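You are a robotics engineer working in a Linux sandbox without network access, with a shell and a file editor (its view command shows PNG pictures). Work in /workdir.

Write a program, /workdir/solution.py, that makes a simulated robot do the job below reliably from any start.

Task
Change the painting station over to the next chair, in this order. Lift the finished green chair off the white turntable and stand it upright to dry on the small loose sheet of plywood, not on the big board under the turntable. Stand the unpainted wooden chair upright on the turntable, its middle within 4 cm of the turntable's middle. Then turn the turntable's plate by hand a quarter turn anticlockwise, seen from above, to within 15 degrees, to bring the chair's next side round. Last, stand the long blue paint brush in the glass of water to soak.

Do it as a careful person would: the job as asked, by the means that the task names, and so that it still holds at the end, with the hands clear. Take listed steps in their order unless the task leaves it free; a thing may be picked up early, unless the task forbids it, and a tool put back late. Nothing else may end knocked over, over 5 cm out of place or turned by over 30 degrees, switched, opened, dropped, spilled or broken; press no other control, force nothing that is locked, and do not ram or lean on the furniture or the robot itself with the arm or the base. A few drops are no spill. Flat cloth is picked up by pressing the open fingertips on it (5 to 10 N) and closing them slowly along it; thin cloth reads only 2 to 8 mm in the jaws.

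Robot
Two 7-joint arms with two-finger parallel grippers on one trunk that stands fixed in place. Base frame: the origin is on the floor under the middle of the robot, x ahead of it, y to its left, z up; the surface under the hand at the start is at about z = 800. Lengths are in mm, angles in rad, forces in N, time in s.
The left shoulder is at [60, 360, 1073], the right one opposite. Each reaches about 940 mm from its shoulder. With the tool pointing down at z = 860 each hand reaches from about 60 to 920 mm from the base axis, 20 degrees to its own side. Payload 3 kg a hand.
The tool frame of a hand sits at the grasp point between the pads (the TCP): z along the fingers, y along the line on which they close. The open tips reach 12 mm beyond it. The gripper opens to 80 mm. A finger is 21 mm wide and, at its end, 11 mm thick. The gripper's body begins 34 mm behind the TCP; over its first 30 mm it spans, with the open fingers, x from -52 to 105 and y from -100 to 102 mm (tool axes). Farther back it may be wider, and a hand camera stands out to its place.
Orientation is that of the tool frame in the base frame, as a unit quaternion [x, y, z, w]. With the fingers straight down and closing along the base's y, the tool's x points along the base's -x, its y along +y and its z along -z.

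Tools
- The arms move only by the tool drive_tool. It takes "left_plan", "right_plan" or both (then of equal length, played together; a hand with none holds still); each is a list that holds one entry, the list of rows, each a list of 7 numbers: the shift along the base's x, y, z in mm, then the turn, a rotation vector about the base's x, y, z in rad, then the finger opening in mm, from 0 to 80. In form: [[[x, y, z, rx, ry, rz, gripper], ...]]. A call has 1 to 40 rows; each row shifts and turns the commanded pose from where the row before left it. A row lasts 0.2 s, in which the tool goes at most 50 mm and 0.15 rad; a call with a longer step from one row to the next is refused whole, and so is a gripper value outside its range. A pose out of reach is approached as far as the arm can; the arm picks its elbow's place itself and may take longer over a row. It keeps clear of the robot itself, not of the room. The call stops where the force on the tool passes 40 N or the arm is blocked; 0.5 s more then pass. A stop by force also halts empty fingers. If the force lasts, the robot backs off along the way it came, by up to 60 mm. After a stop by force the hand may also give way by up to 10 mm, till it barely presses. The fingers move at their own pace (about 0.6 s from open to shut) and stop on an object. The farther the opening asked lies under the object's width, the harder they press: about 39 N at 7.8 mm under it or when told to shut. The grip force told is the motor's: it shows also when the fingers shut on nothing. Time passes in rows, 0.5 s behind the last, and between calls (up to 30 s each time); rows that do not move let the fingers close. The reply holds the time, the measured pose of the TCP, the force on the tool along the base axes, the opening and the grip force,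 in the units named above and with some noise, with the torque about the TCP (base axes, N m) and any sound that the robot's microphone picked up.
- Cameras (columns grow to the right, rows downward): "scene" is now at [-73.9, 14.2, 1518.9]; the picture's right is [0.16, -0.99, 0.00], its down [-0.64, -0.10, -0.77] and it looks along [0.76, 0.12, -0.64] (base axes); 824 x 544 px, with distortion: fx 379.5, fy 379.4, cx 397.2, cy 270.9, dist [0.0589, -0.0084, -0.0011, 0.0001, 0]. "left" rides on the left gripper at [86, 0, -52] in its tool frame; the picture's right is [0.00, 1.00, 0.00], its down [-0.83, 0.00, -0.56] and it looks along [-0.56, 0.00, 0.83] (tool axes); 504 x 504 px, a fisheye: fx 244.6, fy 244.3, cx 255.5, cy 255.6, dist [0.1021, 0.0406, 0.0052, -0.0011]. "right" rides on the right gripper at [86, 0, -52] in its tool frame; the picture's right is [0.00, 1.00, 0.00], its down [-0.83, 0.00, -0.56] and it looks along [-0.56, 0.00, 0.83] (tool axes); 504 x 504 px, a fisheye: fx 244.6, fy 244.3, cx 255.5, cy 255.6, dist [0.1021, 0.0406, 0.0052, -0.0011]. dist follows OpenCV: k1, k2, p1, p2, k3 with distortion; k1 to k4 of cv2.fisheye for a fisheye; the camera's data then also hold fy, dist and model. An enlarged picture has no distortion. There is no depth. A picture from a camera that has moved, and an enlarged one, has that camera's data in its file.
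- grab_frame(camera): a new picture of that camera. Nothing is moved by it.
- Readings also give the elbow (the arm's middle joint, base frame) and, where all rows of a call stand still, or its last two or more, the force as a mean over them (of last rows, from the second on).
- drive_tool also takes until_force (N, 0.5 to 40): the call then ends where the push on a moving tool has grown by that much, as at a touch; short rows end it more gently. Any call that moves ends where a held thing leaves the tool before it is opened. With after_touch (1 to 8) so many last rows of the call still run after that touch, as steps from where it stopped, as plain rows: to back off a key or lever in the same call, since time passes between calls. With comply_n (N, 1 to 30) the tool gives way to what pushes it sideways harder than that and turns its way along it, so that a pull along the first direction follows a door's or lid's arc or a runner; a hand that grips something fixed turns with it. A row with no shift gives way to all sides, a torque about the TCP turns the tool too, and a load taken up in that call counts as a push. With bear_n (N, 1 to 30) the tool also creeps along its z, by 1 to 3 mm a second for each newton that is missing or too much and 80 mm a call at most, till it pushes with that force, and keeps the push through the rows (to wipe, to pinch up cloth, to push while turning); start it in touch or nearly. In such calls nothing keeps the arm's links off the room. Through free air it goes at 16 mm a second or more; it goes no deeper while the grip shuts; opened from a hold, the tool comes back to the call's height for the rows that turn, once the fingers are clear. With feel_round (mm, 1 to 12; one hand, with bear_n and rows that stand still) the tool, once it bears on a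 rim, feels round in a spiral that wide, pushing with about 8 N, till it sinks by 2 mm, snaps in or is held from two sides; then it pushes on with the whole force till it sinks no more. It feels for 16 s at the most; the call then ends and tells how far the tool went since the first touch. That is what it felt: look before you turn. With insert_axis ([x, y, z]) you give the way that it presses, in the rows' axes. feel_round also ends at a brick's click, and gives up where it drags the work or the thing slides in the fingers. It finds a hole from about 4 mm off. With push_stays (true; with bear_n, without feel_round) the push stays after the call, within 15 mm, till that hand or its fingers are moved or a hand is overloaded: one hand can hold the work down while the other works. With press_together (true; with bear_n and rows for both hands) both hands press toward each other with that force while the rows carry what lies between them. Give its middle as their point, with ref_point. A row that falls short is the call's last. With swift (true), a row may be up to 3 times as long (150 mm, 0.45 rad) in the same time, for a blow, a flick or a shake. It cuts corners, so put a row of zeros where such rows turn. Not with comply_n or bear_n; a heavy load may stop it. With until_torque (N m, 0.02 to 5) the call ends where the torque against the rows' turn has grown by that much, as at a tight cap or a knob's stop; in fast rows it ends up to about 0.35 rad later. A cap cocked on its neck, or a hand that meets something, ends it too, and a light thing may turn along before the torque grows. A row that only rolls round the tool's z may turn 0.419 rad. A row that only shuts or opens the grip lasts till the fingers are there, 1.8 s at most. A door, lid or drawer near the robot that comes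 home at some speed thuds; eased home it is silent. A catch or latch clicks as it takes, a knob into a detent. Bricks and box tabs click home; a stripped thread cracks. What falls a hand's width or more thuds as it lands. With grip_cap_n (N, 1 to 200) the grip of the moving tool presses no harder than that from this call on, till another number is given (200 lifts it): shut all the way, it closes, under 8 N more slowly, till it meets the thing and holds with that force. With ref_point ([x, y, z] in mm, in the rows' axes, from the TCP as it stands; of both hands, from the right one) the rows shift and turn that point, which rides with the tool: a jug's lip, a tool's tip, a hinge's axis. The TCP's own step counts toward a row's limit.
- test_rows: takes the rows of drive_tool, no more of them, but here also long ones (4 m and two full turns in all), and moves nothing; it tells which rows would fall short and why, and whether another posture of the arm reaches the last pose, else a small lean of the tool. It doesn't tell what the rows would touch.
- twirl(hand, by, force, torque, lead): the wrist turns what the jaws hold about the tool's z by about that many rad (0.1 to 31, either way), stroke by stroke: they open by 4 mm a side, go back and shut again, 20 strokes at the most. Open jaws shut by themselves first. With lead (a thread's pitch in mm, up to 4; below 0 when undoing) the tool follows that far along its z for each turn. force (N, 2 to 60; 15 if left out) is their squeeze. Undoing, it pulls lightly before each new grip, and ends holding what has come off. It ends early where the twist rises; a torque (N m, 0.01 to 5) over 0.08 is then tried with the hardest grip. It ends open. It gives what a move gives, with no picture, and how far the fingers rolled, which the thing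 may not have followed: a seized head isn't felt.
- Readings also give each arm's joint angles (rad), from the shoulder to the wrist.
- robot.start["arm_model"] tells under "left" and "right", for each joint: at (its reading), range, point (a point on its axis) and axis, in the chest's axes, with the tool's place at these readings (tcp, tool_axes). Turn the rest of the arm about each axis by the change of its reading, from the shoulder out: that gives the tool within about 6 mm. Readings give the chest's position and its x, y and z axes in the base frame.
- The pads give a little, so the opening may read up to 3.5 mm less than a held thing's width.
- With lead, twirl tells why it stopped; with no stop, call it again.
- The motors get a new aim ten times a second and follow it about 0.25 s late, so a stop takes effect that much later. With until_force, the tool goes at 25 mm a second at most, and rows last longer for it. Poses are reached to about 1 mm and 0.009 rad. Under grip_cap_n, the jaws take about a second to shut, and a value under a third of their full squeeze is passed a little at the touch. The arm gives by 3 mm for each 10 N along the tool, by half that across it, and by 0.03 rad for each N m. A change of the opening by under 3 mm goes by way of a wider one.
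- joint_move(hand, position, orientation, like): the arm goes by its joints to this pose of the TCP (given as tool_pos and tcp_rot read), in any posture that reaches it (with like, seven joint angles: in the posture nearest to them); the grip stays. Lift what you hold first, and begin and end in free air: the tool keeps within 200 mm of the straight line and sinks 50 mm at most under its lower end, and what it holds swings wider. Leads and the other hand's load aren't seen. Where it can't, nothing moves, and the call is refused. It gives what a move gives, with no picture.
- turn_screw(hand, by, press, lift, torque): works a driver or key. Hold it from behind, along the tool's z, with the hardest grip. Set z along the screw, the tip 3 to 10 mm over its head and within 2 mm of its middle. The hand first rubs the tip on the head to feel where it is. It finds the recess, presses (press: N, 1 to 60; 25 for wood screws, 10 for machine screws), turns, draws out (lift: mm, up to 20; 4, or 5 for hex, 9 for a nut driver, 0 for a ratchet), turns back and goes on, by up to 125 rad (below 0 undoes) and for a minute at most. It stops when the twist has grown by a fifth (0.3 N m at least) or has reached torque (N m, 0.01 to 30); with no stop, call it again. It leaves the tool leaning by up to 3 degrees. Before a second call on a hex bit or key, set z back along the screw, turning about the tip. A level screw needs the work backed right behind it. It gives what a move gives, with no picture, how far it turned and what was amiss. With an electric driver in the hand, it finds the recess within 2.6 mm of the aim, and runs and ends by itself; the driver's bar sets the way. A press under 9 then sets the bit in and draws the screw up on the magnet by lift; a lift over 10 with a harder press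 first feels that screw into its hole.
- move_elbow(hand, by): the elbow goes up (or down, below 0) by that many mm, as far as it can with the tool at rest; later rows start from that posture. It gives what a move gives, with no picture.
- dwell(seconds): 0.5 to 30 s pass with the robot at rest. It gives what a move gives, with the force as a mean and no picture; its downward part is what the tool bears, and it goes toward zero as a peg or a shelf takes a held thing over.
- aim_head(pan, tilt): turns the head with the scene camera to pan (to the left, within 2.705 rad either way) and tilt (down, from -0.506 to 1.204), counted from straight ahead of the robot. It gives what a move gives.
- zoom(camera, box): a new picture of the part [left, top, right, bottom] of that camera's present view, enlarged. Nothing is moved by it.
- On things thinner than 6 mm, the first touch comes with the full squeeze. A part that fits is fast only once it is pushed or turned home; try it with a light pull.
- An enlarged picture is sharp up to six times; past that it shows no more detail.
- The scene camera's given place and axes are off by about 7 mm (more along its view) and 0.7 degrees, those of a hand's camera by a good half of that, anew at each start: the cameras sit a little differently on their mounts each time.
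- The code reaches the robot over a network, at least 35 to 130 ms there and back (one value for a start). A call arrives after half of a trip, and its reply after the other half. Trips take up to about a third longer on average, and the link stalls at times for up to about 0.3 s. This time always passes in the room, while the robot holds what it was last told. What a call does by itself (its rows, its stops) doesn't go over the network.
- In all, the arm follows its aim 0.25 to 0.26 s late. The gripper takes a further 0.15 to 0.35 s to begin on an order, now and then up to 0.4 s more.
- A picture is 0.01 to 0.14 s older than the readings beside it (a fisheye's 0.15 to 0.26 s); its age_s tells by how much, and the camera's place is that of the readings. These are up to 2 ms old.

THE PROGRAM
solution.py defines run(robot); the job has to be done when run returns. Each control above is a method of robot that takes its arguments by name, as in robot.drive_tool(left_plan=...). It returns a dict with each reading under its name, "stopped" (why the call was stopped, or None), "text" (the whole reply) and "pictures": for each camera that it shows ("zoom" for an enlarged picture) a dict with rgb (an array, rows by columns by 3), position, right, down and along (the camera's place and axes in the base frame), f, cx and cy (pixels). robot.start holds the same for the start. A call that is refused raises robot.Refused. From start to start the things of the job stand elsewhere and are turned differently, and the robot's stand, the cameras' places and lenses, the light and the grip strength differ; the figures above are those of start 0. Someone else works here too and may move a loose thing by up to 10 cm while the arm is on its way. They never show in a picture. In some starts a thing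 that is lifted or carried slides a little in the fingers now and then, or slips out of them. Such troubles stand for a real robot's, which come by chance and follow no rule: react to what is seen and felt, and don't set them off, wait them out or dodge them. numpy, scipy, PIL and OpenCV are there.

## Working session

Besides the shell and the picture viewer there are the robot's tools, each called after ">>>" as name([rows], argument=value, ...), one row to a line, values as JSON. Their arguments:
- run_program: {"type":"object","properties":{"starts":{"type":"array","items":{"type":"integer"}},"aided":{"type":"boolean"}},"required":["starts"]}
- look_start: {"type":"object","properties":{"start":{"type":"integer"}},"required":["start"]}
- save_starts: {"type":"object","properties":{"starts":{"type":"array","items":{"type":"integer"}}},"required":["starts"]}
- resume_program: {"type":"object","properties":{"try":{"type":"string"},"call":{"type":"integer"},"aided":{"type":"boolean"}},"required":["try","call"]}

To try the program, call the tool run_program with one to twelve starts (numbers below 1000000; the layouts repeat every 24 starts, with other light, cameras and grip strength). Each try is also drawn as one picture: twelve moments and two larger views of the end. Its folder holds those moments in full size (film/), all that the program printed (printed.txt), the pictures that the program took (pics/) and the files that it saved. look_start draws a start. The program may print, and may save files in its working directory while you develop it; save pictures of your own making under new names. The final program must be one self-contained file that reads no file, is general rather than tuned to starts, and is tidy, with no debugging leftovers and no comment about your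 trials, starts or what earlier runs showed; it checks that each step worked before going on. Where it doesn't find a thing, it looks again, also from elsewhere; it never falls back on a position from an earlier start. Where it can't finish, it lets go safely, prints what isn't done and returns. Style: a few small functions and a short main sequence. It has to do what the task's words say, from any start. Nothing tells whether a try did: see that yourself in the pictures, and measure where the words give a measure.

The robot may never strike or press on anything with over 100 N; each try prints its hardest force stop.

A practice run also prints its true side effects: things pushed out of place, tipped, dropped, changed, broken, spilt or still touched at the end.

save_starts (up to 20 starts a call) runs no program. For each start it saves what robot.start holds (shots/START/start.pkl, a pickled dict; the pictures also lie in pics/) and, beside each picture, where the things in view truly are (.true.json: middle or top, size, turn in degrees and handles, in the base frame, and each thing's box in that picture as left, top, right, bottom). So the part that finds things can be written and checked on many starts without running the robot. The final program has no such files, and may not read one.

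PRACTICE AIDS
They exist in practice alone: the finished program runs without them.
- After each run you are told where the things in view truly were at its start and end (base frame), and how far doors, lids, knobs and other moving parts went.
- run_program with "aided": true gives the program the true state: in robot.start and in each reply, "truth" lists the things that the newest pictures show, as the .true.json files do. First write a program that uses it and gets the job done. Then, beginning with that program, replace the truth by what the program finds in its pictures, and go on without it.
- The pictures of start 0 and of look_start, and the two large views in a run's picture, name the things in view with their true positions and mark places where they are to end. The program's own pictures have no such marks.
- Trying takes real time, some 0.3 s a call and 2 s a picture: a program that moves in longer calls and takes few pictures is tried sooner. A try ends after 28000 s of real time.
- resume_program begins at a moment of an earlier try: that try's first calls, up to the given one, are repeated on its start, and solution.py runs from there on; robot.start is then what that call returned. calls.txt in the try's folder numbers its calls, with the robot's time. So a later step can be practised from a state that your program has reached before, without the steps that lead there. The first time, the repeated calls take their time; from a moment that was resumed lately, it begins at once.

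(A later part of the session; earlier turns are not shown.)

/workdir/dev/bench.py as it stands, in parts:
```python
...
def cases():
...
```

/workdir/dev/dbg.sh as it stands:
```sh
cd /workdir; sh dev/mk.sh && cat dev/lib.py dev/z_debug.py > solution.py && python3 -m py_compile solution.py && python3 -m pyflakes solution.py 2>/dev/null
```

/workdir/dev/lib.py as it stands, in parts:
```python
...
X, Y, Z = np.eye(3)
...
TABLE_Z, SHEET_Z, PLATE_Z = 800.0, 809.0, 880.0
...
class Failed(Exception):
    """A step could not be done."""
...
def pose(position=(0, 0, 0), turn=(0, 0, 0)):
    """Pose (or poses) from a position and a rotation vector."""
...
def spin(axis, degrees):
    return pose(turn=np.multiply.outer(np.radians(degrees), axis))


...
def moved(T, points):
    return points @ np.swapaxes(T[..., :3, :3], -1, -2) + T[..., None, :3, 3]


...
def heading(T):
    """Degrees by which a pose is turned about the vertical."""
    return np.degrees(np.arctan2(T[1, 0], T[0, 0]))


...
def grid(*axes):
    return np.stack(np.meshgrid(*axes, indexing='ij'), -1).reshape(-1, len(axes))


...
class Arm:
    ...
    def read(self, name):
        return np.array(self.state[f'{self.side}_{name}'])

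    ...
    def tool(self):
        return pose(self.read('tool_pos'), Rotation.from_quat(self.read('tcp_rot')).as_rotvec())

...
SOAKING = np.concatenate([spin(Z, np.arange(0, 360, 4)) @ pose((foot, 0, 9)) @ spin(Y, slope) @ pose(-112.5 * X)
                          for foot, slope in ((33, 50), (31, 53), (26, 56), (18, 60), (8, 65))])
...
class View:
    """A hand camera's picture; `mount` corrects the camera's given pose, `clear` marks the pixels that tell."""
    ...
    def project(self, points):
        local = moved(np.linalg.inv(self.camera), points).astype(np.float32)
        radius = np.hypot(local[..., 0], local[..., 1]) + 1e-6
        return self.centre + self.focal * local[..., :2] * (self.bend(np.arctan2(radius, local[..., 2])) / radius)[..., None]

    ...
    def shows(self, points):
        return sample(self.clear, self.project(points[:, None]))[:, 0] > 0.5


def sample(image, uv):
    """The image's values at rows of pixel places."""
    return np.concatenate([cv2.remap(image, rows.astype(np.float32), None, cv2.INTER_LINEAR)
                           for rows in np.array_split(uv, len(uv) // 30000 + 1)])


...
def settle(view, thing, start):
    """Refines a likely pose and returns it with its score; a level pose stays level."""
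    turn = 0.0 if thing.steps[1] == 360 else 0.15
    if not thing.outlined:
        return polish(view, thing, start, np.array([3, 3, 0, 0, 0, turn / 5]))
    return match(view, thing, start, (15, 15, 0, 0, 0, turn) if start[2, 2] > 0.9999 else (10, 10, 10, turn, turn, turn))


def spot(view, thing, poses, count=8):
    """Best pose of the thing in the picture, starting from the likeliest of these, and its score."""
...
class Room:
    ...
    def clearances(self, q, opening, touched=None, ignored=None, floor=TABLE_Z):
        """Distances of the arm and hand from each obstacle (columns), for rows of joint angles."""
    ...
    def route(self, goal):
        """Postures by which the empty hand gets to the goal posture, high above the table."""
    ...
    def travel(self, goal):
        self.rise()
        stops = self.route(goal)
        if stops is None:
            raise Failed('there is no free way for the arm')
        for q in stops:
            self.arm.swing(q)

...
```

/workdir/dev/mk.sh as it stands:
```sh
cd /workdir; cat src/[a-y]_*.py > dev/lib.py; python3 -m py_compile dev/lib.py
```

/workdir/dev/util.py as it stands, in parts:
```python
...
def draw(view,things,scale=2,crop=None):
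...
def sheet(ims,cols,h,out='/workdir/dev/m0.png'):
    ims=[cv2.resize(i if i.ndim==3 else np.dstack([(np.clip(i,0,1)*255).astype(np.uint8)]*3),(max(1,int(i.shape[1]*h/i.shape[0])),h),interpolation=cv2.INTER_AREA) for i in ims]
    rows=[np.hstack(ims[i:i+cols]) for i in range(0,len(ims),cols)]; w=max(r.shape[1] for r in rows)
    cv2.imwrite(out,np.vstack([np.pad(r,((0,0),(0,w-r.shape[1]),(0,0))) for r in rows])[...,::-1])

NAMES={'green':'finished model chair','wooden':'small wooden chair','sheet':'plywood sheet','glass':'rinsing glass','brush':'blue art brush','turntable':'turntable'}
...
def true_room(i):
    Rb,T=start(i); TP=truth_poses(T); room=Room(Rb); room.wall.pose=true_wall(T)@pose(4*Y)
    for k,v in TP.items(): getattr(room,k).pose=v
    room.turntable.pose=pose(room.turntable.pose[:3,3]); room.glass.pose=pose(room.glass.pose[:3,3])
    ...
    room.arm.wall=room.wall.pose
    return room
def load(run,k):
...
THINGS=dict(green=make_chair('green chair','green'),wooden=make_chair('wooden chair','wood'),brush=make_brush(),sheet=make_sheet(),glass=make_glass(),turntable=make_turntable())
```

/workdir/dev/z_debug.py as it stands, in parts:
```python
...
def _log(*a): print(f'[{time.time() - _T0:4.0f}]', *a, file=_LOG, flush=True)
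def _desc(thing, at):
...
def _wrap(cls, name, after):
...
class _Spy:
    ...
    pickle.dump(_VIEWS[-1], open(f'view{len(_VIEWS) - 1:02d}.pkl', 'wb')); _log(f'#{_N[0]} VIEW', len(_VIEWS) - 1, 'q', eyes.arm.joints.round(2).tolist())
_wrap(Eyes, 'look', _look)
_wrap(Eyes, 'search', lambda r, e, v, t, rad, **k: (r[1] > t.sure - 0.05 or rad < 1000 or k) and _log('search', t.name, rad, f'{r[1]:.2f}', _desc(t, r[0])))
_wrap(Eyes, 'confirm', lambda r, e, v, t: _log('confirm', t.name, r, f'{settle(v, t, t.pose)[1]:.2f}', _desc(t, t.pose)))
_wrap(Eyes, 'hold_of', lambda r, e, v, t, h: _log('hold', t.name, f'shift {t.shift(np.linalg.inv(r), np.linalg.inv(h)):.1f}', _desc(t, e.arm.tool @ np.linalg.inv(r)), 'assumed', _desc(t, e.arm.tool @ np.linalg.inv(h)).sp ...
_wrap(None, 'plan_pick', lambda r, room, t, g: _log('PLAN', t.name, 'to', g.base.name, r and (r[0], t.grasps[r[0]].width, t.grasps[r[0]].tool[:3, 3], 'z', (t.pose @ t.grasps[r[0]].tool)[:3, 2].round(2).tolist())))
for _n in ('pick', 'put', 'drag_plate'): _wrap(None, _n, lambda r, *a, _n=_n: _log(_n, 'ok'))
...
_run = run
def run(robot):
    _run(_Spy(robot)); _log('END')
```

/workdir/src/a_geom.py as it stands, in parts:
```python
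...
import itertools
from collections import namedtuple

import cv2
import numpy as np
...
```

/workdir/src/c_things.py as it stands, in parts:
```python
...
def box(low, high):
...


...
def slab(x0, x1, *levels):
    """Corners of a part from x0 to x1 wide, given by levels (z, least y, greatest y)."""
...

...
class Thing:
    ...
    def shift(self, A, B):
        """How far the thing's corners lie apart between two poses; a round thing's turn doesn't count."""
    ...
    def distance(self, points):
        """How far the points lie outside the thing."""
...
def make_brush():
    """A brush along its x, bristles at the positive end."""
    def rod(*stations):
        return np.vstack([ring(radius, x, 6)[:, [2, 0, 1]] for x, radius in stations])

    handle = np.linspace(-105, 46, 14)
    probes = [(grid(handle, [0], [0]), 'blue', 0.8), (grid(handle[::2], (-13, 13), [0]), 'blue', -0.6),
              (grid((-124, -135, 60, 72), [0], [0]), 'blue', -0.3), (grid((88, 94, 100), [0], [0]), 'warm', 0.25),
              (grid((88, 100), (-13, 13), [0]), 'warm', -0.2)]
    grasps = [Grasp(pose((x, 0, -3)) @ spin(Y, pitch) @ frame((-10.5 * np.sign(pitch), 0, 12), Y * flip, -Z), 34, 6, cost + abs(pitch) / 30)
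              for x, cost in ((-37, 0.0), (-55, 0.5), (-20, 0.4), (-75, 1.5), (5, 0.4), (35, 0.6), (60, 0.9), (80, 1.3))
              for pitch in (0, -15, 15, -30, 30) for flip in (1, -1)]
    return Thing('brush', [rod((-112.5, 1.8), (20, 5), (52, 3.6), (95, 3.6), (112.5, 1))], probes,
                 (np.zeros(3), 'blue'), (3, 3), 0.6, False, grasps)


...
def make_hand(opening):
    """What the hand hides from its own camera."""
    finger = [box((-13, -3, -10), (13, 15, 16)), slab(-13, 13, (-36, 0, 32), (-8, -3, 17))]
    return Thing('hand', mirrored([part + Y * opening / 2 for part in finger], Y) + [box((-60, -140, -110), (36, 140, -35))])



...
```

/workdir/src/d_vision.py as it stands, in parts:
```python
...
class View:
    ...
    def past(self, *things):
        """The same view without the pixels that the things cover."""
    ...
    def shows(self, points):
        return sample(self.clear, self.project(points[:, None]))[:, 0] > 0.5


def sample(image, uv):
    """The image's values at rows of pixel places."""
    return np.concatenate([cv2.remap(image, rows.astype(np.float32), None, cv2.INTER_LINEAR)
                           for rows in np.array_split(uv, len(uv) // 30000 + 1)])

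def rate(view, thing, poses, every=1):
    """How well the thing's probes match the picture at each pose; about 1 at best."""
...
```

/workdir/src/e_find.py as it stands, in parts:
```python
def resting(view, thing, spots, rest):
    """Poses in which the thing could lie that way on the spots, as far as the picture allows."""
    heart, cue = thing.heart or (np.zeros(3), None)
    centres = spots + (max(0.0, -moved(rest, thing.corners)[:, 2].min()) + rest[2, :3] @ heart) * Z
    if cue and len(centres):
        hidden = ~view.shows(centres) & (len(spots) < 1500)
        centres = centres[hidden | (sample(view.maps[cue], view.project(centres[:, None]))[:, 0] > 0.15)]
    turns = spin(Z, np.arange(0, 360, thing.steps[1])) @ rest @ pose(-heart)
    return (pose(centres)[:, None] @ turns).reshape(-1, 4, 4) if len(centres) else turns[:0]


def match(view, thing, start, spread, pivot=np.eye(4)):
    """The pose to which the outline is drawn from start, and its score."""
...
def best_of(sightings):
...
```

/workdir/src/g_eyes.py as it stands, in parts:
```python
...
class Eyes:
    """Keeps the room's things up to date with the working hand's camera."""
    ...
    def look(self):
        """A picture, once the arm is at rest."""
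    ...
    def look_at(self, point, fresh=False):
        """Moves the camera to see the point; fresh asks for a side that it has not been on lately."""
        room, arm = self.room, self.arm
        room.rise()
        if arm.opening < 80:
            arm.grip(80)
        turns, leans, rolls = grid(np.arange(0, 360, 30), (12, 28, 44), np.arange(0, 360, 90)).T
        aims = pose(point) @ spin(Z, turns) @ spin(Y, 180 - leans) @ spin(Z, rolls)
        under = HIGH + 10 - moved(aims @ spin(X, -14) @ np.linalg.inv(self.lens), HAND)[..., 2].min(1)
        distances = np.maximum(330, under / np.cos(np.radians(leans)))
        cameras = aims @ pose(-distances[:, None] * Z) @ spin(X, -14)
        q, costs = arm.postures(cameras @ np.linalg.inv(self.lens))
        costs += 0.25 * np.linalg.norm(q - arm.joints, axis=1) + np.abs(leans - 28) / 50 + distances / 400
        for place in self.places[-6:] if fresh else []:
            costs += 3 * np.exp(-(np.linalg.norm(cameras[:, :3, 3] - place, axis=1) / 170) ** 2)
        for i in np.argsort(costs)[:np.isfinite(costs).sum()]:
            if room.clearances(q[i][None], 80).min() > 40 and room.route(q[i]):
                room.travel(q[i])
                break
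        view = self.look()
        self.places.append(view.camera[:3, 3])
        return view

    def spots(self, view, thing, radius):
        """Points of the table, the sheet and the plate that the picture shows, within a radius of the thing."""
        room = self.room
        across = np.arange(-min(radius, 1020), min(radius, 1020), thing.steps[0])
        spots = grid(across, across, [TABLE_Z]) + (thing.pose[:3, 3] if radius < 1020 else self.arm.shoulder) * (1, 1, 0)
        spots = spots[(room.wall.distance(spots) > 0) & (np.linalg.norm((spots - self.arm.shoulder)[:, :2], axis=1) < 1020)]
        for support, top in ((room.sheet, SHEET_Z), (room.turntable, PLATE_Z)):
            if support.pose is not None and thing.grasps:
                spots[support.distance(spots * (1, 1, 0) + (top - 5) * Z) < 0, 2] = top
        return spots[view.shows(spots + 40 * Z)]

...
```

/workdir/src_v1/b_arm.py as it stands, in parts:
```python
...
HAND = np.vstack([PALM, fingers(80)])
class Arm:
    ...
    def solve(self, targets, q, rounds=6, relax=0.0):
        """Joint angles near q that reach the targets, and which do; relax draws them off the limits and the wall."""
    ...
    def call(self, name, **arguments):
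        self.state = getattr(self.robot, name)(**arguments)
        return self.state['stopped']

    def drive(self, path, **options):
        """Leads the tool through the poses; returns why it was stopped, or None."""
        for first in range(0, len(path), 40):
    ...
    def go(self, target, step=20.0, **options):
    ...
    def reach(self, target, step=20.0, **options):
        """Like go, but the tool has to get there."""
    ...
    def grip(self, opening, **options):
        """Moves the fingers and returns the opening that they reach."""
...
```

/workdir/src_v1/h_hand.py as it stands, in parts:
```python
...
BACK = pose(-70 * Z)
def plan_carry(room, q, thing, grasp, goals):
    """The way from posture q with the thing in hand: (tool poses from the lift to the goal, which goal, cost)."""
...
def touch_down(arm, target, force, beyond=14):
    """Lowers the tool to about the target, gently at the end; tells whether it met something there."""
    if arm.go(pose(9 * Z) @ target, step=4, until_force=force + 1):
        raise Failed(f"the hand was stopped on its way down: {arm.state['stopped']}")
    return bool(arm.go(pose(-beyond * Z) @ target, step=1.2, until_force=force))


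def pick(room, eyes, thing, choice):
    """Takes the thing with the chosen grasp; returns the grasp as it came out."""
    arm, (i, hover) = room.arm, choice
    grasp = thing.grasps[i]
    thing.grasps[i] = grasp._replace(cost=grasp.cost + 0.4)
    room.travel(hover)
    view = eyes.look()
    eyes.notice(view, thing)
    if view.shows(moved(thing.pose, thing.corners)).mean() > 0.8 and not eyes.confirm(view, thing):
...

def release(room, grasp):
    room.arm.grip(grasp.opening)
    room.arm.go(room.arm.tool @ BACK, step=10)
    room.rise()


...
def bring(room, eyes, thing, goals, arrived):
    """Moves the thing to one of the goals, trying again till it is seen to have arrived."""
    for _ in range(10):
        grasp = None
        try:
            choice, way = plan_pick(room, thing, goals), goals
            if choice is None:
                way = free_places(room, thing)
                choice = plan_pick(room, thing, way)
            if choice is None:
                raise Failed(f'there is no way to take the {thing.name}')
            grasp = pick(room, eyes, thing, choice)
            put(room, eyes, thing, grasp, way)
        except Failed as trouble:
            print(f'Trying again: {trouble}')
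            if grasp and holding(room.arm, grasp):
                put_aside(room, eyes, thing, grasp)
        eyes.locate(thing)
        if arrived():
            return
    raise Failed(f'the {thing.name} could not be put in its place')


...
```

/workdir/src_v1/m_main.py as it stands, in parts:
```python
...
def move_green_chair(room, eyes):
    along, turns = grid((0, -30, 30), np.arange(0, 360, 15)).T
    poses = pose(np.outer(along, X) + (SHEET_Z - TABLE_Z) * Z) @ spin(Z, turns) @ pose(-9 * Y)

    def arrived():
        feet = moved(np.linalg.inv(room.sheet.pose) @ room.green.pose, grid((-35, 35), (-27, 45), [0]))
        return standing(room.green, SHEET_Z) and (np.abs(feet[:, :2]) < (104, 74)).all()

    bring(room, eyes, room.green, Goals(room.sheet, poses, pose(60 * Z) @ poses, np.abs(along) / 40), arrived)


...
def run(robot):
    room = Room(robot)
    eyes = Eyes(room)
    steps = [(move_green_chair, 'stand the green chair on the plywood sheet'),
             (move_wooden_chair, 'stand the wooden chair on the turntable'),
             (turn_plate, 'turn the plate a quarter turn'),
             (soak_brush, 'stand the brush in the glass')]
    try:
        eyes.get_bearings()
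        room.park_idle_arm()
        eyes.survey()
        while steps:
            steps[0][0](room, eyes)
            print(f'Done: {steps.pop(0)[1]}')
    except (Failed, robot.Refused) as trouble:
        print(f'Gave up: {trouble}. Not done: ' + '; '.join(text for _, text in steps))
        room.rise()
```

View /workdir/dev/m0.png

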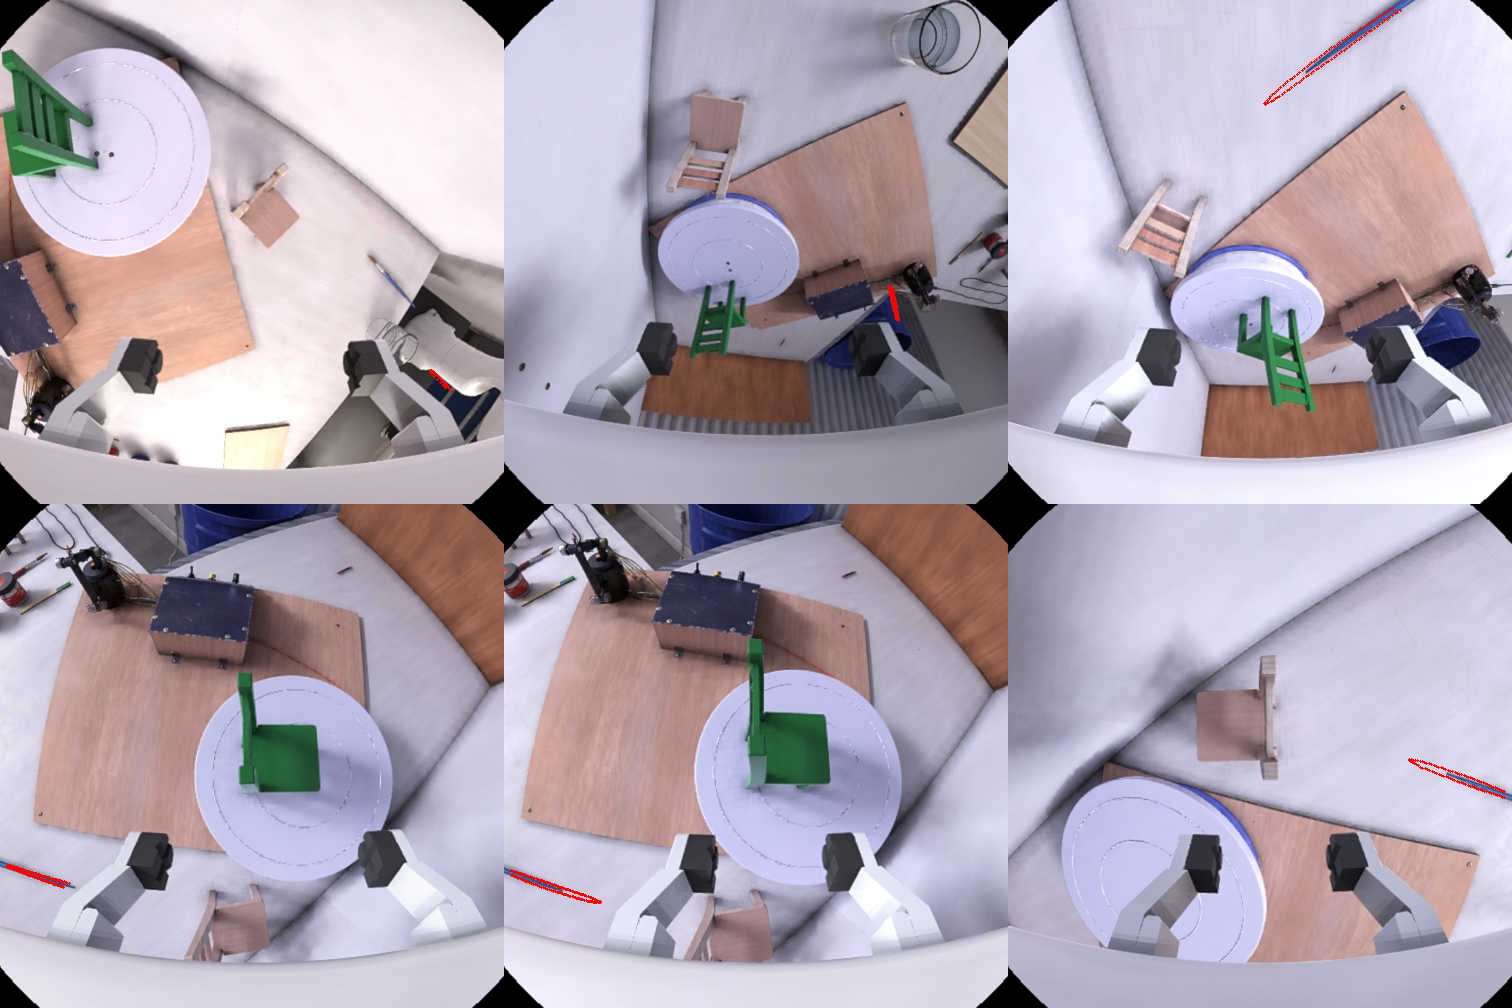

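```bash
cd /workdir/dev; cat > t16.py <<'E'
from bench import *
b=THINGS['brush']
for name,room,v,TP in cases():
    if v.shows(moved(TP['brush'],b.edges[:,0])).mean()>.95 and np.linalg.norm(TP['brush'][:3,3]-v.camera[:3,3])<560:
        at,sc=settle(v,b,TP['brush']); print(name,round(sc,2),[round(float(sample(v.maps[c],v.project(moved(at,p))[None]).mean()),2) for p,c,w in b.probes])
v=load('008_start4',19); at,sc=spot(v,b,v.d['poses']['glass']@SOAKING);print(round(sc,2),[round(float(sample(v.maps[c],v.project(moved(at,p))[None]).mean()),2) for p,c,w in b.probes])
sheet([draw(v,[],3)[300:1100,400:1200],draw(v,[(b,at)],3)[300:1100,400:1200]],2,600)
E
python3 t16.py
```

```text
0/0 0.95 [0.88, 0.0, 0.0, 1.0, 0.0]
0/2 0.91 [0.83, 0.0, 0.0, 1.0, 0.0]
0/5 1.02 [0.96, 0.0, 0.0, 1.0, 0.0]
2/0 0.98 [0.92, 0.0, 0.0, 1.0, 0.0]
2/5 0.97 [0.9, 0.0, 0.0, 1.0, 0.0]
6/0 0.73 [0.61, 0.0, 0.0, 1.0, 0.02]
6/2 0.8 [0.69, 0.0, 0.0, 1.0, 0.0]
6/5 0.91 [0.83, 0.0, 0.0, 1.0, 0.0]
10/0 0.97 [0.9, 0.0, 0.0, 1.0, 0.0]
10/5 0.95 [0.88, 0.0, 0.0, 1.0, 0.0]
14/0 0.77 [0.65, 0.0, 0.0, 1.0, 0.0]
14/2 0.95 [0.88, 0.0, 0.0, 1.0, 0.0]
14/5 1.04 [0.99, 0.0, 0.0, 1.0, 0.0]
23/0 0.89 [0.8, 0.0, 0.0, 1.0, 0.0]
23/5 1.02 [0.96, 0.0, 0.0, 1.0, 0.0]
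4/2 0.97 [0.91, 0.0, 0.0, 1.0, 0.0]
4/10 0.88 [0.78, 0.0, 0.0, 1.0, 0.0]
4/16 1.04 [0.98, 0.0, 0.0, 1.0, 0.0]
4/17 1.04 [0.99, 0.0, 0.0, 0.99, 0.0]
0.8 [1.0, 0.0, 0.0, 0.0, 0.0]
```

View /workdir/dev/m0.png

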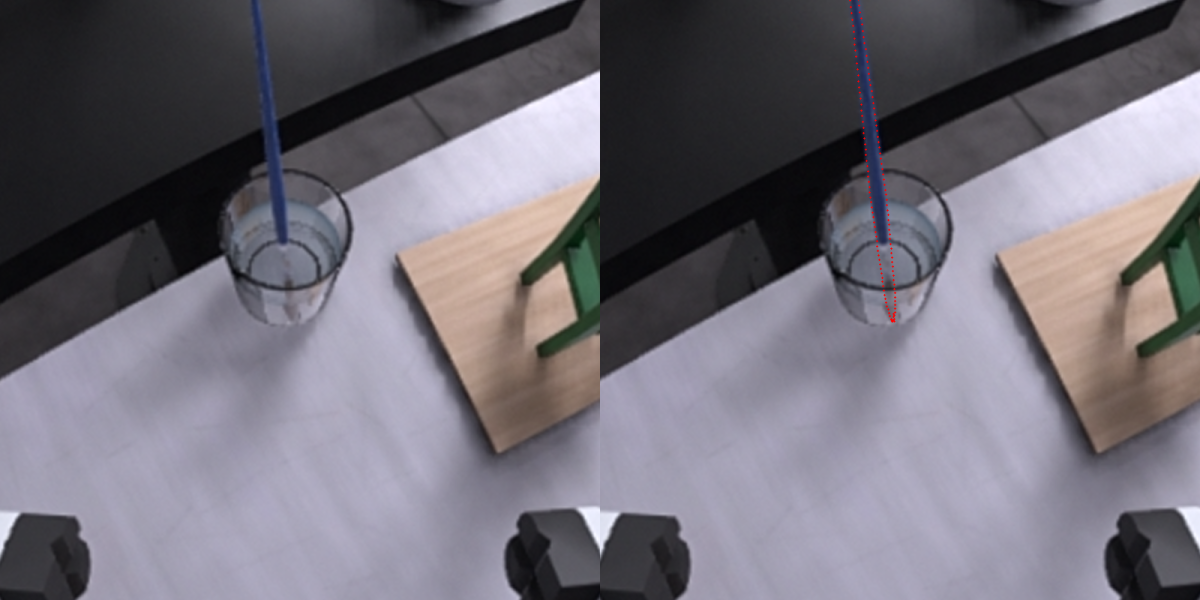

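```bash
cd /workdir; python3 - <<'E'
p='src/c_things.py'; s=open(p).read()
s=s.replace("""[(grid(handle, [0], [0]), 'blue', 0.8), (grid(handle[::2], (-13, 13), [0]), 'blue', -0.6),
              (grid((-124, -135, 60, 72), [0], [0]), 'blue', -0.3), (grid((88, 94, 100), [0], [0]), 'warm', 0.25),
              (grid((88, 100), (-13, 13), [0]), 'warm', -0.2)]""","""[(grid(handle, [0], [0]), 'blue', 0.6), (grid(handle[::2], (-13, 13), [0]), 'blue', -0.5),
              (grid((-124, -135, 60, 72), [0], [0]), 'blue', -0.3), (grid((88, 94, 100), [0], [0]), 'warm', 0.4),
              (grid((88, 100), (-13, 13), [0]), 'warm', -0.12), (grid((60, 72), [0], [0]), 'warm', -0.12)]""")
s=s.replace("(np.zeros(3), 'blue'), (3, 3), 0.6, False, grasps)","(np.zeros(3), 'blue'), (3, 3), 0.7, False, grasps)")
s=s.replace("finger = [box((-13, -3, -10), (13, 15, 16)), slab(-13, 13, (-36, 0, 32), (-8, -3, 17))]","finger = [box((-12, -2, -10), (12, 14, 14)), slab(-13, 13, (-36, 0, 34), (-8, -2, 17))]")
open(p,'w').write(s)

p='src/g_eyes.py'; s=open(p).read()
a=s.index('    def spots(')
s=s[:a]+'''    def unblocked(self, view, thing):
        """The view without the chairs, which may be in front of any other thing."""
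        chairs = (self.room.green, self.room.wooden)
        return view if thing in chairs else view.past(*[chair for chair in chairs if chair.pose is not None])

    def spots(self, thing, radius):
        """Points of the table, the sheet and the plate within a radius of the thing's last place."""
        room = self.room
        across = np.arange(-min(radius, 1020), min(radius, 1020), thing.steps[0])
        spots = grid(across, across, [TABLE_Z]) + (thing.pose[:3, 3] if radius < 1020 else self.arm.shoulder) * (1, 1, 0)
        spots = spots[(room.wall.distance(spots) > 0) & (np.linalg.norm((spots - self.arm.shoulder)[:, :2], axis=1) < 1020)]
        for support, top in ((room.sheet, SHEET_Z), (room.turntable, PLATE_Z)):
            if support.pose is not None and thing.grasps:
                spots[support.distance(spots * (1, 1, 0) + (top - 5) * Z) < 0, 2] = top
        return spots

    def search(self, view, thing, radius, fallen=False):
        """Best pose of the thing in plain view, and its score; fallen lets it lie in any way."""
        view, spots, best = self.unblocked(view, thing), self.spots(thing, radius), (None, 0.0)
        spots = spots[view.shows(spots + 40 * Z)]
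        for count, rest in enumerate(thing.rests if fallen else thing.rests[:1]):
            at, score = spot(view, thing, resting(view, thing, spots, rest))
            if at is not None:
                far = max(0.0, np.linalg.norm(at[:3, 3] - view.camera[:3, 3]) - 500)
                best = best_of([best, (at, score - 0.4 * (1 - view.share(thing, at)) - far / 1500 - 0.05 * (count > 0))])
            if best[1] > thing.sure + 0.08:
                break
        if thing is self.room.brush and fallen and best[1] < thing.sure:
            at, score = spot(view, thing, self.room.glass.pose @ SOAKING)
            best = best_of([best, (at, score + 0.28)])  # the bristles don't show under water
        return best

    def survey(self):
        """Looks over the table till every thing has been seen for sure."""
        scores = {thing: thing.sure for thing in self.room.things}
        for count, place in enumerate(2 * self.SURVEY):
            view = self.look_at(self.room.point(*place), fresh=count >= len(self.SURVEY))
            for thing in self.room.things:
                at, score = self.search(view, thing, np.inf)
                if score > scores[thing]:
                    thing.pose, scores[thing] = at, score
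            missing = [thing.name for thing in self.room.things if thing.pose is None]
            if count >= 2 and not missing:
                return
        raise Failed('not found: ' + ', '.join(missing))

    def track(self, view, thing):
        """Finds the thing in the picture at its last place, or else near it; tells whether it did."""
        view = self.unblocked(view, thing)
        at, score = settle(view, thing, thing.pose)
        score += 0.1 if thing.shift(at, thing.pose) < 15 else 0.0
        if score < thing.sure + 0.15:
            at, score = best_of([(at, score), spot(view, thing, resting(view, thing, self.spots(thing, 130), np.eye(4)))])
        if score > thing.sure:
            thing.pose = at
        return score > thing.sure

    def notice(self, view, *but):
        """Keeps track of the other loose things that are in plain view."""
        for thing in self.room.things[1:]:
            if thing not in but and view.share(thing, thing.pose) > 0.85:
                self.track(view, thing)

    def locate(self, thing):
        """Finds the thing anew: round its last place from several sides, then all over the table."""
        near = moved(thing.pose, thing.corners).mean(0)
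        for count, point in enumerate([near] * 3 + [self.room.point(*place) for place in self.SURVEY]):
            view = self.look_at(point, fresh=count > 0)
            at, score = self.search(view, thing, (150, 280)[count] if count < 2 else np.inf, fallen=True)
            if score > thing.sure:
                thing.pose = at
            self.notice(view, thing)
            if score > thing.sure:
                return
        raise Failed(f'the {thing.name} was not found')

    def hold_of(self, view, thing, hold):
        """The tool's pose on the held thing as the picture shows it: it may have slid or swung in the jaws."""
        def slipped(across, along, swing):
            return self.arm.tool @ pose(np.c_[across, 0 * along, along]) @ spin(Y, swing) @ np.linalg.inv(hold)

        if thing.outlined:
            slips = grid([0], (0, 9), np.arange(-60, 61, 10))
            poses, scores = zip(*[match(view, thing, start, (6, 1.5, 6, 0.02, 0.15, 0.02), hold) for start in slipped(*slips.T)])
        else:
            poses = slipped(*grid(np.arange(-40, 41, 2), [0], np.arange(-60, 61, 1)).T)
            scores = rate(view, thing, poses)
        scores = scores - thing.shift(np.array(poses), self.arm.tool @ np.linalg.inv(hold)) / 800
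        return np.linalg.inv(poses[scores.argmax()]) @ self.arm.tool if scores.max() > 0.4 else hold
'''
open(p,'w').write(s)
p='src/d_vision.py'; s=open(p).read()
s=s.replace("""[:, 0] > 0.5

""","""[:, 0] > 0.5

    def share(self, thing, at):
        \"\"\"How much of the thing is in view at that pose.\"\"\"
        return self.shows(moved(at, thing.edges[:, 0])).mean()

""",1)
open(p,'w').write(s)
p='src/e_find.py'; s=open(p).read()
s=s.replace("""        hidden = ~view.shows(centres) & (len(spots) < 1500)
        centres = centres[hidden | (sample(view.maps[cue], view.project(centres[:, None]))[:, 0] > 0.15)]
""","""        centres = centres[(sample(view.maps[cue], view.project(centres[:, None]))[:, 0] > 0.15) | ~view.shows(centres)]
""")
open(p,'w').write(s)
E
sh dev/mk.sh; cd dev; cat > t17.py <<'E'
from util import *
room=true_room(4); eyes=Eyes(room)
class A: pass
eyes.arm=A()
for k,n in ((6,'green'),(13,'wooden'),(18,'brush')):
    v=load('008_start4',k); th=THINGS[n]; eyes.arm.tool=v.d['tool']; t=v.d['truth'][NAMES[n]]; print(n,t.get('centre'),t.get('yaw'),t.get('tilt'))
    if n=='brush': true=pose(t['centre'])@spin(Z,t['yaw'])@spin(Y,t['tilt'])
    else: true=v.TP[n]
    hold=np.linalg.inv(true)@eyes.arm.tool; hold=eyes.hold_of(v,th,hold); base=eyes.arm.tool@np.linalg.inv(hold)
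    print(' fit',moved(base,85*Z[None]*(n!='brush')),heading(base).round(1),np.degrees(np.arccos(base[2,2])).round(1), 'score',match(v,th,base,(1,1,1,.01,.01,.01))[1] if th.outlined else rate(v,th,base[None]))
    for ac,al,sw in ((0,0,0),(4,0,5),(0,8,0),(0,0,-15),(0,5,25),(-8,10,-40),(10,0,8),(20,0,0)):
        if n=='brush': al=0
        wrong=hold@np.linalg.inv(np.linalg.inv(pose((ac,0,al))@spin(Y,sw)))
        t0=time.time(); got=eyes.hold_of(v,th,wrong)
        print('  ',(ac,al,sw),'before %.0f after %.0f t%.1f'%(th.shift(np.linalg.inv(wrong),np.linalg.inv(hold)),th.shift(np.linalg.inv(got),np.linalg.inv(hold)),time.time()-t0))
E
OMP_NUM_THREADS=1 python3 t17.py
```

```text
green [443.0, 135.0, 968.0] -21.0 4
 fit [[443.09 135.04 966.82]] -21.1 3.7 score 0.7681029
   (0, 0, 0) before 0 after 2 t1.6
   (4, 0, 5) before 18 after 4 t1.5
   (0, 8, 0) before 8 after 1 t1.5
   (0, 0, -15) before 43 after 2 t1.5
   (0, 5, 25) before 72 after 2 t1.6
   (-8, 10, -40) before 112 after 7 t1.7
   (10, 0, 8) before 32 after 4 t1.6
   (20, 0, 0) before 20 after 25 t1.5
wooden [972.0, -392.0, 995.0] -45.0 0
 fit [[ 971.3  -390.58  995.63]] -44.8 2.1 score 0.70273525
   (0, 0, 0) before 0 after 1 t1.4
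   (4, 0, 5) before 19 after 1 t1.4
   (0, 8, 0) before 8 after 1 t1.5
   (0, 0, -15) before 46 after 1 t1.4
   (0, 5, 25) before 76 after 1 t1.3
   (-8, 10, -40) before 124 after 2 t1.5
   (10, 0, 8) before 35 after 2 t1.5
   (20, 0, 0) before 20 after 20 t1.5
brush [338.0, -161.0, 1057.0] -19.0 72
 fit [[ 337.82 -160.95 1062.9 ]] -19.1 69.0 score [0.45]
   (0, 0, 0) before 0 after 0 t0.1
   (4, 0, 5) before 13 after 7 t0.1
   (0, 0, 0) before 0 after 0 t0.1
   (0, 0, -15) before 36 after 0 t0.1
   (0, 0, 25) before 60 after 50 t0.1
   (-8, 0, -40) before 92 after 92 t0.1
   (10, 0, 8) before 22 after 24 t0.1
   (20, 0, 0) before 20 after 0 t0.1
```

```bash
cd /workdir; python3 - <<'E'
p='src/g_eyes.py'; s=open(p).read()
s=s.replace("scores = rate(view, thing, poses)\n","scores = rate(View(view.picture, self.mount), thing, poses)\n")
open(p,'w').write(s)
E
sh dev/mk.sh; cd dev; sed -i "s/for k,n in ((6,'green'),(13,'wooden'),(18,'brush')):/for k,n in ((18,'brush'),):/; s/v=load('008_start4',k); th/v=load('008_start4',k); eyes.mount=v.d['mount']; th/" t17.py; cat >> t17.py <<'E'
w=View(v.picture,eyes.mount); print(rate(w,th,base[None]),[round(float(sample(v.maps[c],v.project(moved(base,p))[None]).mean()),2) for p,c,w_ in th.probes])
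im=draw(w,[(th,base)],2); im2=draw(w,[(th,true)],2)
sheet([im[200:,380:660],im2[200:,380:660],cv2.resize(w.maps['blue'],None,fx=2,fy=2)[200:,380:660],cv2.resize(w.maps['warm'],None,fx=2,fy=2)[200:,380:660]],4,808)
E
OMP_NUM_THREADS=1 python3 t17.py
```

```text
brush [338.0, -161.0, 1057.0] -19.0 72
 fit [[ 338.53 -161.19 1057.06]] -19.1 71.0 score [0.41]
   (0, 0, 0) before 0 after 0 t0.5
   (4, 0, 5) before 14 after 0 t0.5
   (0, 0, 0) before 0 after 0 t0.5
   (0, 0, -15) before 38 after 0 t0.5
   (0, 0, 25) before 63 after 0 t0.5
   (-8, 0, -40) before 97 after 0 t0.5
   (10, 0, 8) before 23 after 0 t0.4
   (20, 0, 0) before 20 after 0 t0.4
[0.72] [0.54, 0.0, 0.0, 1.0, 0.0, 0.0]
```

View /workdir/dev/m0.png

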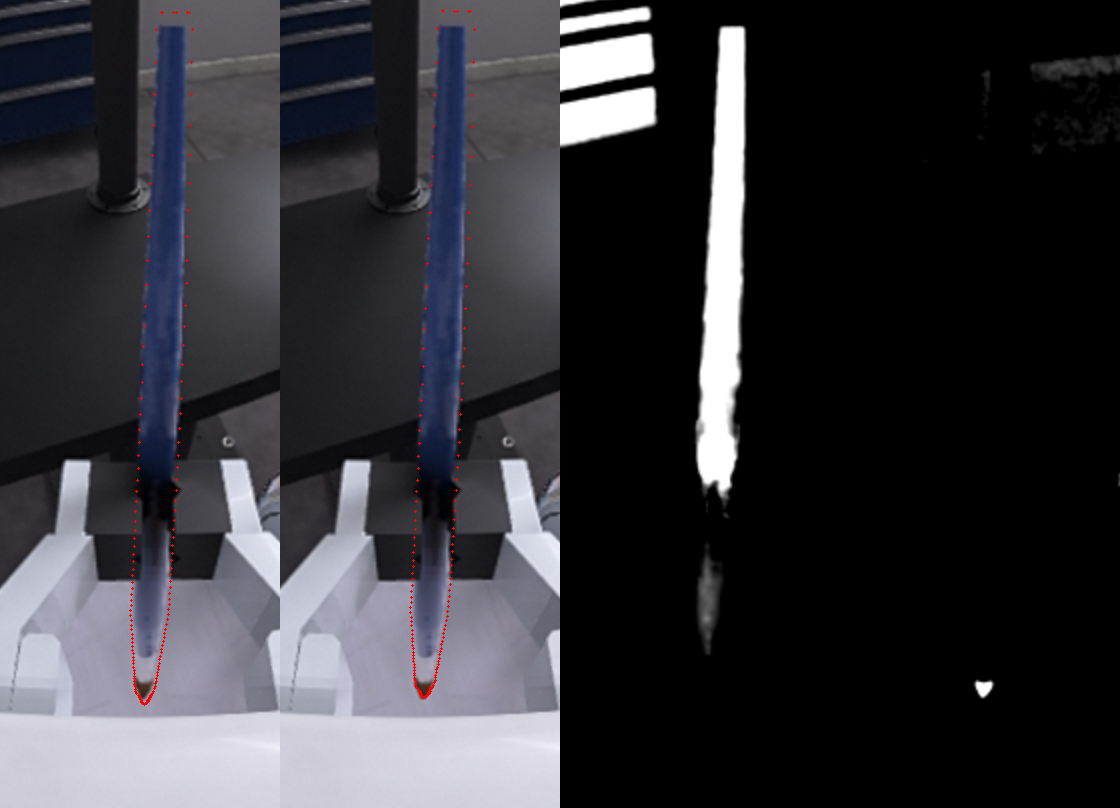

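```bash
cd /workdir; python3 - <<'E'
p='src/h_hand.py'; s=open(p).read()
a=s.index('def pick('); b=s.index('def release(')
s=s[:a]+'''def approach(room, eyes, thing, grasp, hover):
    """Brings the hand to just before the grasp, making sure twice that the thing is still there."""
    planned = thing.pose
    room.travel(hover)
    view = eyes.look()
    eyes.notice(view, thing)
    if view.share(thing, planned) < 0.8 or eyes.track(view, thing) and thing.shift(thing.pose, planned) < 25:
        room.arm.opening = grasp.opening
        room.arm.reach(thing.pose @ grasp.tool @ BACK)
        if eyes.track(eyes.look(), thing) and thing.shift(thing.pose, planned) < 25:
            return
    raise Failed(f'the {thing.name} is not where it was')


def pick(room, eyes, thing, choice):
    """Takes the thing with the chosen grasp; returns the grasp as it came out."""
    arm, (i, hover) = room.arm, choice
    grasp = thing.grasps[i]
    thing.grasps[i] = grasp._replace(cost=grasp.cost + 0.4)
    approach(room, eyes, thing, grasp, hover)
    target = thing.pose @ grasp.tool
    try:
        if thing is not room.brush:
            arm.reach(target, step=4, until_force=3)
        elif touch_down(arm, target, 2.5, 3.5):
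            arm.go(pose(0.8 * Z) @ arm.tool)
        width = arm.grip(0)
        if abs(width - grasp.width) > 4.5:
            raise Failed(f'the jaws closed to {width:.0f} mm, not on the {thing.name}')
    except Failed:
        release(room, grasp)
        raise
    return grasp._replace(tool=np.linalg.solve(thing.pose, arm.tool))


def holding(arm, grasp):
    return arm.opening == 0 and arm.read('width') > max(2.5, grasp.width - 10)


def carry(room, eyes, thing, grasp, goals):
    """Takes the held thing to where a goal is seen below; returns the grasp as seen, and the tool's pose there."""
    arm = room.arm
    for aside in 100 * np.array([0 * X, 0 * X, X, Y, -X, -Y]):
        stops, goal, _ = plan_carry(room, arm.joints, thing, grasp, goals._replace(lookouts=pose(aside) @ goals.lookouts))
        if stops is None:
            continue
        arm.reach(stops[0], step=10)
        arm.reach(stops[1], step=25)
        view = eyes.look()
        if not holding(arm, grasp):
            raise Failed(f'the {thing.name} has slipped out')
        grasp = grasp._replace(tool=eyes.hold_of(view, thing, grasp.tool))
        thing.pose = arm.tool @ np.linalg.inv(grasp.tool)
        eyes.notice(view, thing, goals.base)
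        if goals.base is room.wall or eyes.track(view, goals.base):
            end = goals.base.pose @ goals.poses[goal] @ grasp.tool
            if np.linalg.norm(moved(end, HAND) - moved(stops[3], HAND), axis=1).max() < 30:
                return grasp, end
    raise Failed(f'there is no way to set the {thing.name} down')


def put(room, eyes, thing, grasp, goals):
    """Sets the held thing down at one of the goals and lets go of it."""
    arm = room.arm
    try:
        grasp, end = carry(room, eyes, thing, grasp, goals)
        arm.reach(pose((arm.tool - end)[2, 3] * Z) @ end)
        if not touch_down(arm, end, 2.0) or not holding(arm, grasp):
            raise Failed(f'the {thing.name} met nothing to stand on')
    finally:
        thing.pose = arm.tool @ np.linalg.inv(grasp.tool)
    release(room, grasp)


'''+s[b:]
s=s.replace("""    if arm.go(pose(9 * Z) @ target, step=4, until_force=force + 1):""","""    if arm.go(pose(12 * Z) @ target, step=4, until_force=force + 1):""")
open(p,'w').write(s)

p='src/b_arm.py'; s=open(p).read()
s=s.replace("""        self.state = getattr(self.robot, name)(**arguments)
""","""        try:
            self.state = getattr(self.robot, name)(**arguments)
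        except self.robot.Refused as refusal:
            raise Failed(f'a move was refused: {refusal}') from None
""")
open(p,'w').write(s)

p='src/g_eyes.py'; s=open(p).read()
s=s.replace("""        for i in np.argsort(costs)[:np.isfinite(costs).sum()]:
            if room.clearances(q[i][None], 80).min() > 40 and room.route(q[i]):
                room.travel(q[i])
                break
""","""        for i in np.argsort(costs)[:min(40, np.isfinite(costs).sum())]:
            if room.clearances(q[i][None], 80).min() > 40:
                with suppress(Failed):
                    room.travel(q[i])
                    break
""")
s=s.replace("""        near = moved(thing.pose, thing.corners).mean(0)
""","""        near = np.minimum(moved(thing.pose, thing.corners).mean(0), (np.inf, np.inf, PLATE_Z + 50))
""")
open(p,'w').write(s)
p='src/a_geom.py'; s=open(p).read(); s=s.replace('from collections import namedtuple\n','from collections import namedtuple\nfrom contextlib import suppress\n'); open(p,'w').write(s)
p='src/m_main.py'; s=open(p).read()
s=s.replace("except (Failed, robot.Refused) as trouble:","except Failed as trouble:").replace("pose(-9 * Y)","pose(-6 * Y)").replace("grid((-35, 35), (-27, 45), [0])","grid((-34, 34), (-29, 42), [0])")
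open(p,'w').write(s)
p='dev/z_debug.py'; s=open(p).read()
s=s.replace("""_wrap(Eyes, 'confirm', lambda r, e, v, t: _log('confirm', t.name, r, f'{settle(v, t, t.pose)[1]:.2f}', _desc(t, t.pose)))""","""_wrap(Eyes, 'track', lambda r, e, v, t: _log('track', t.name, r, f'{settle(e.unblocked(v, t), t, t.pose)[1]:.2f}', _desc(t, t.pose)))""")
s=s.replace("""    _run(_Spy(robot)); _log('END')""","""    try:
        _run(_Spy(robot))
    finally:
        _log('END')""")
s=s.replace("""_wrap(Eyes, 'look', _look)""","""_wrap(Eyes, 'look', _look)
_print = print
def print(*a, **k):
    _print(*a, **k)
    if 'file' not in k: _print(f'[{time.time() - _T0:4.0f}] SAY', *a, file=_LOG, flush=True)""")
open(p,'w').write(s)
E
sh dev/dbg.sh
```

```text
(no output)
```

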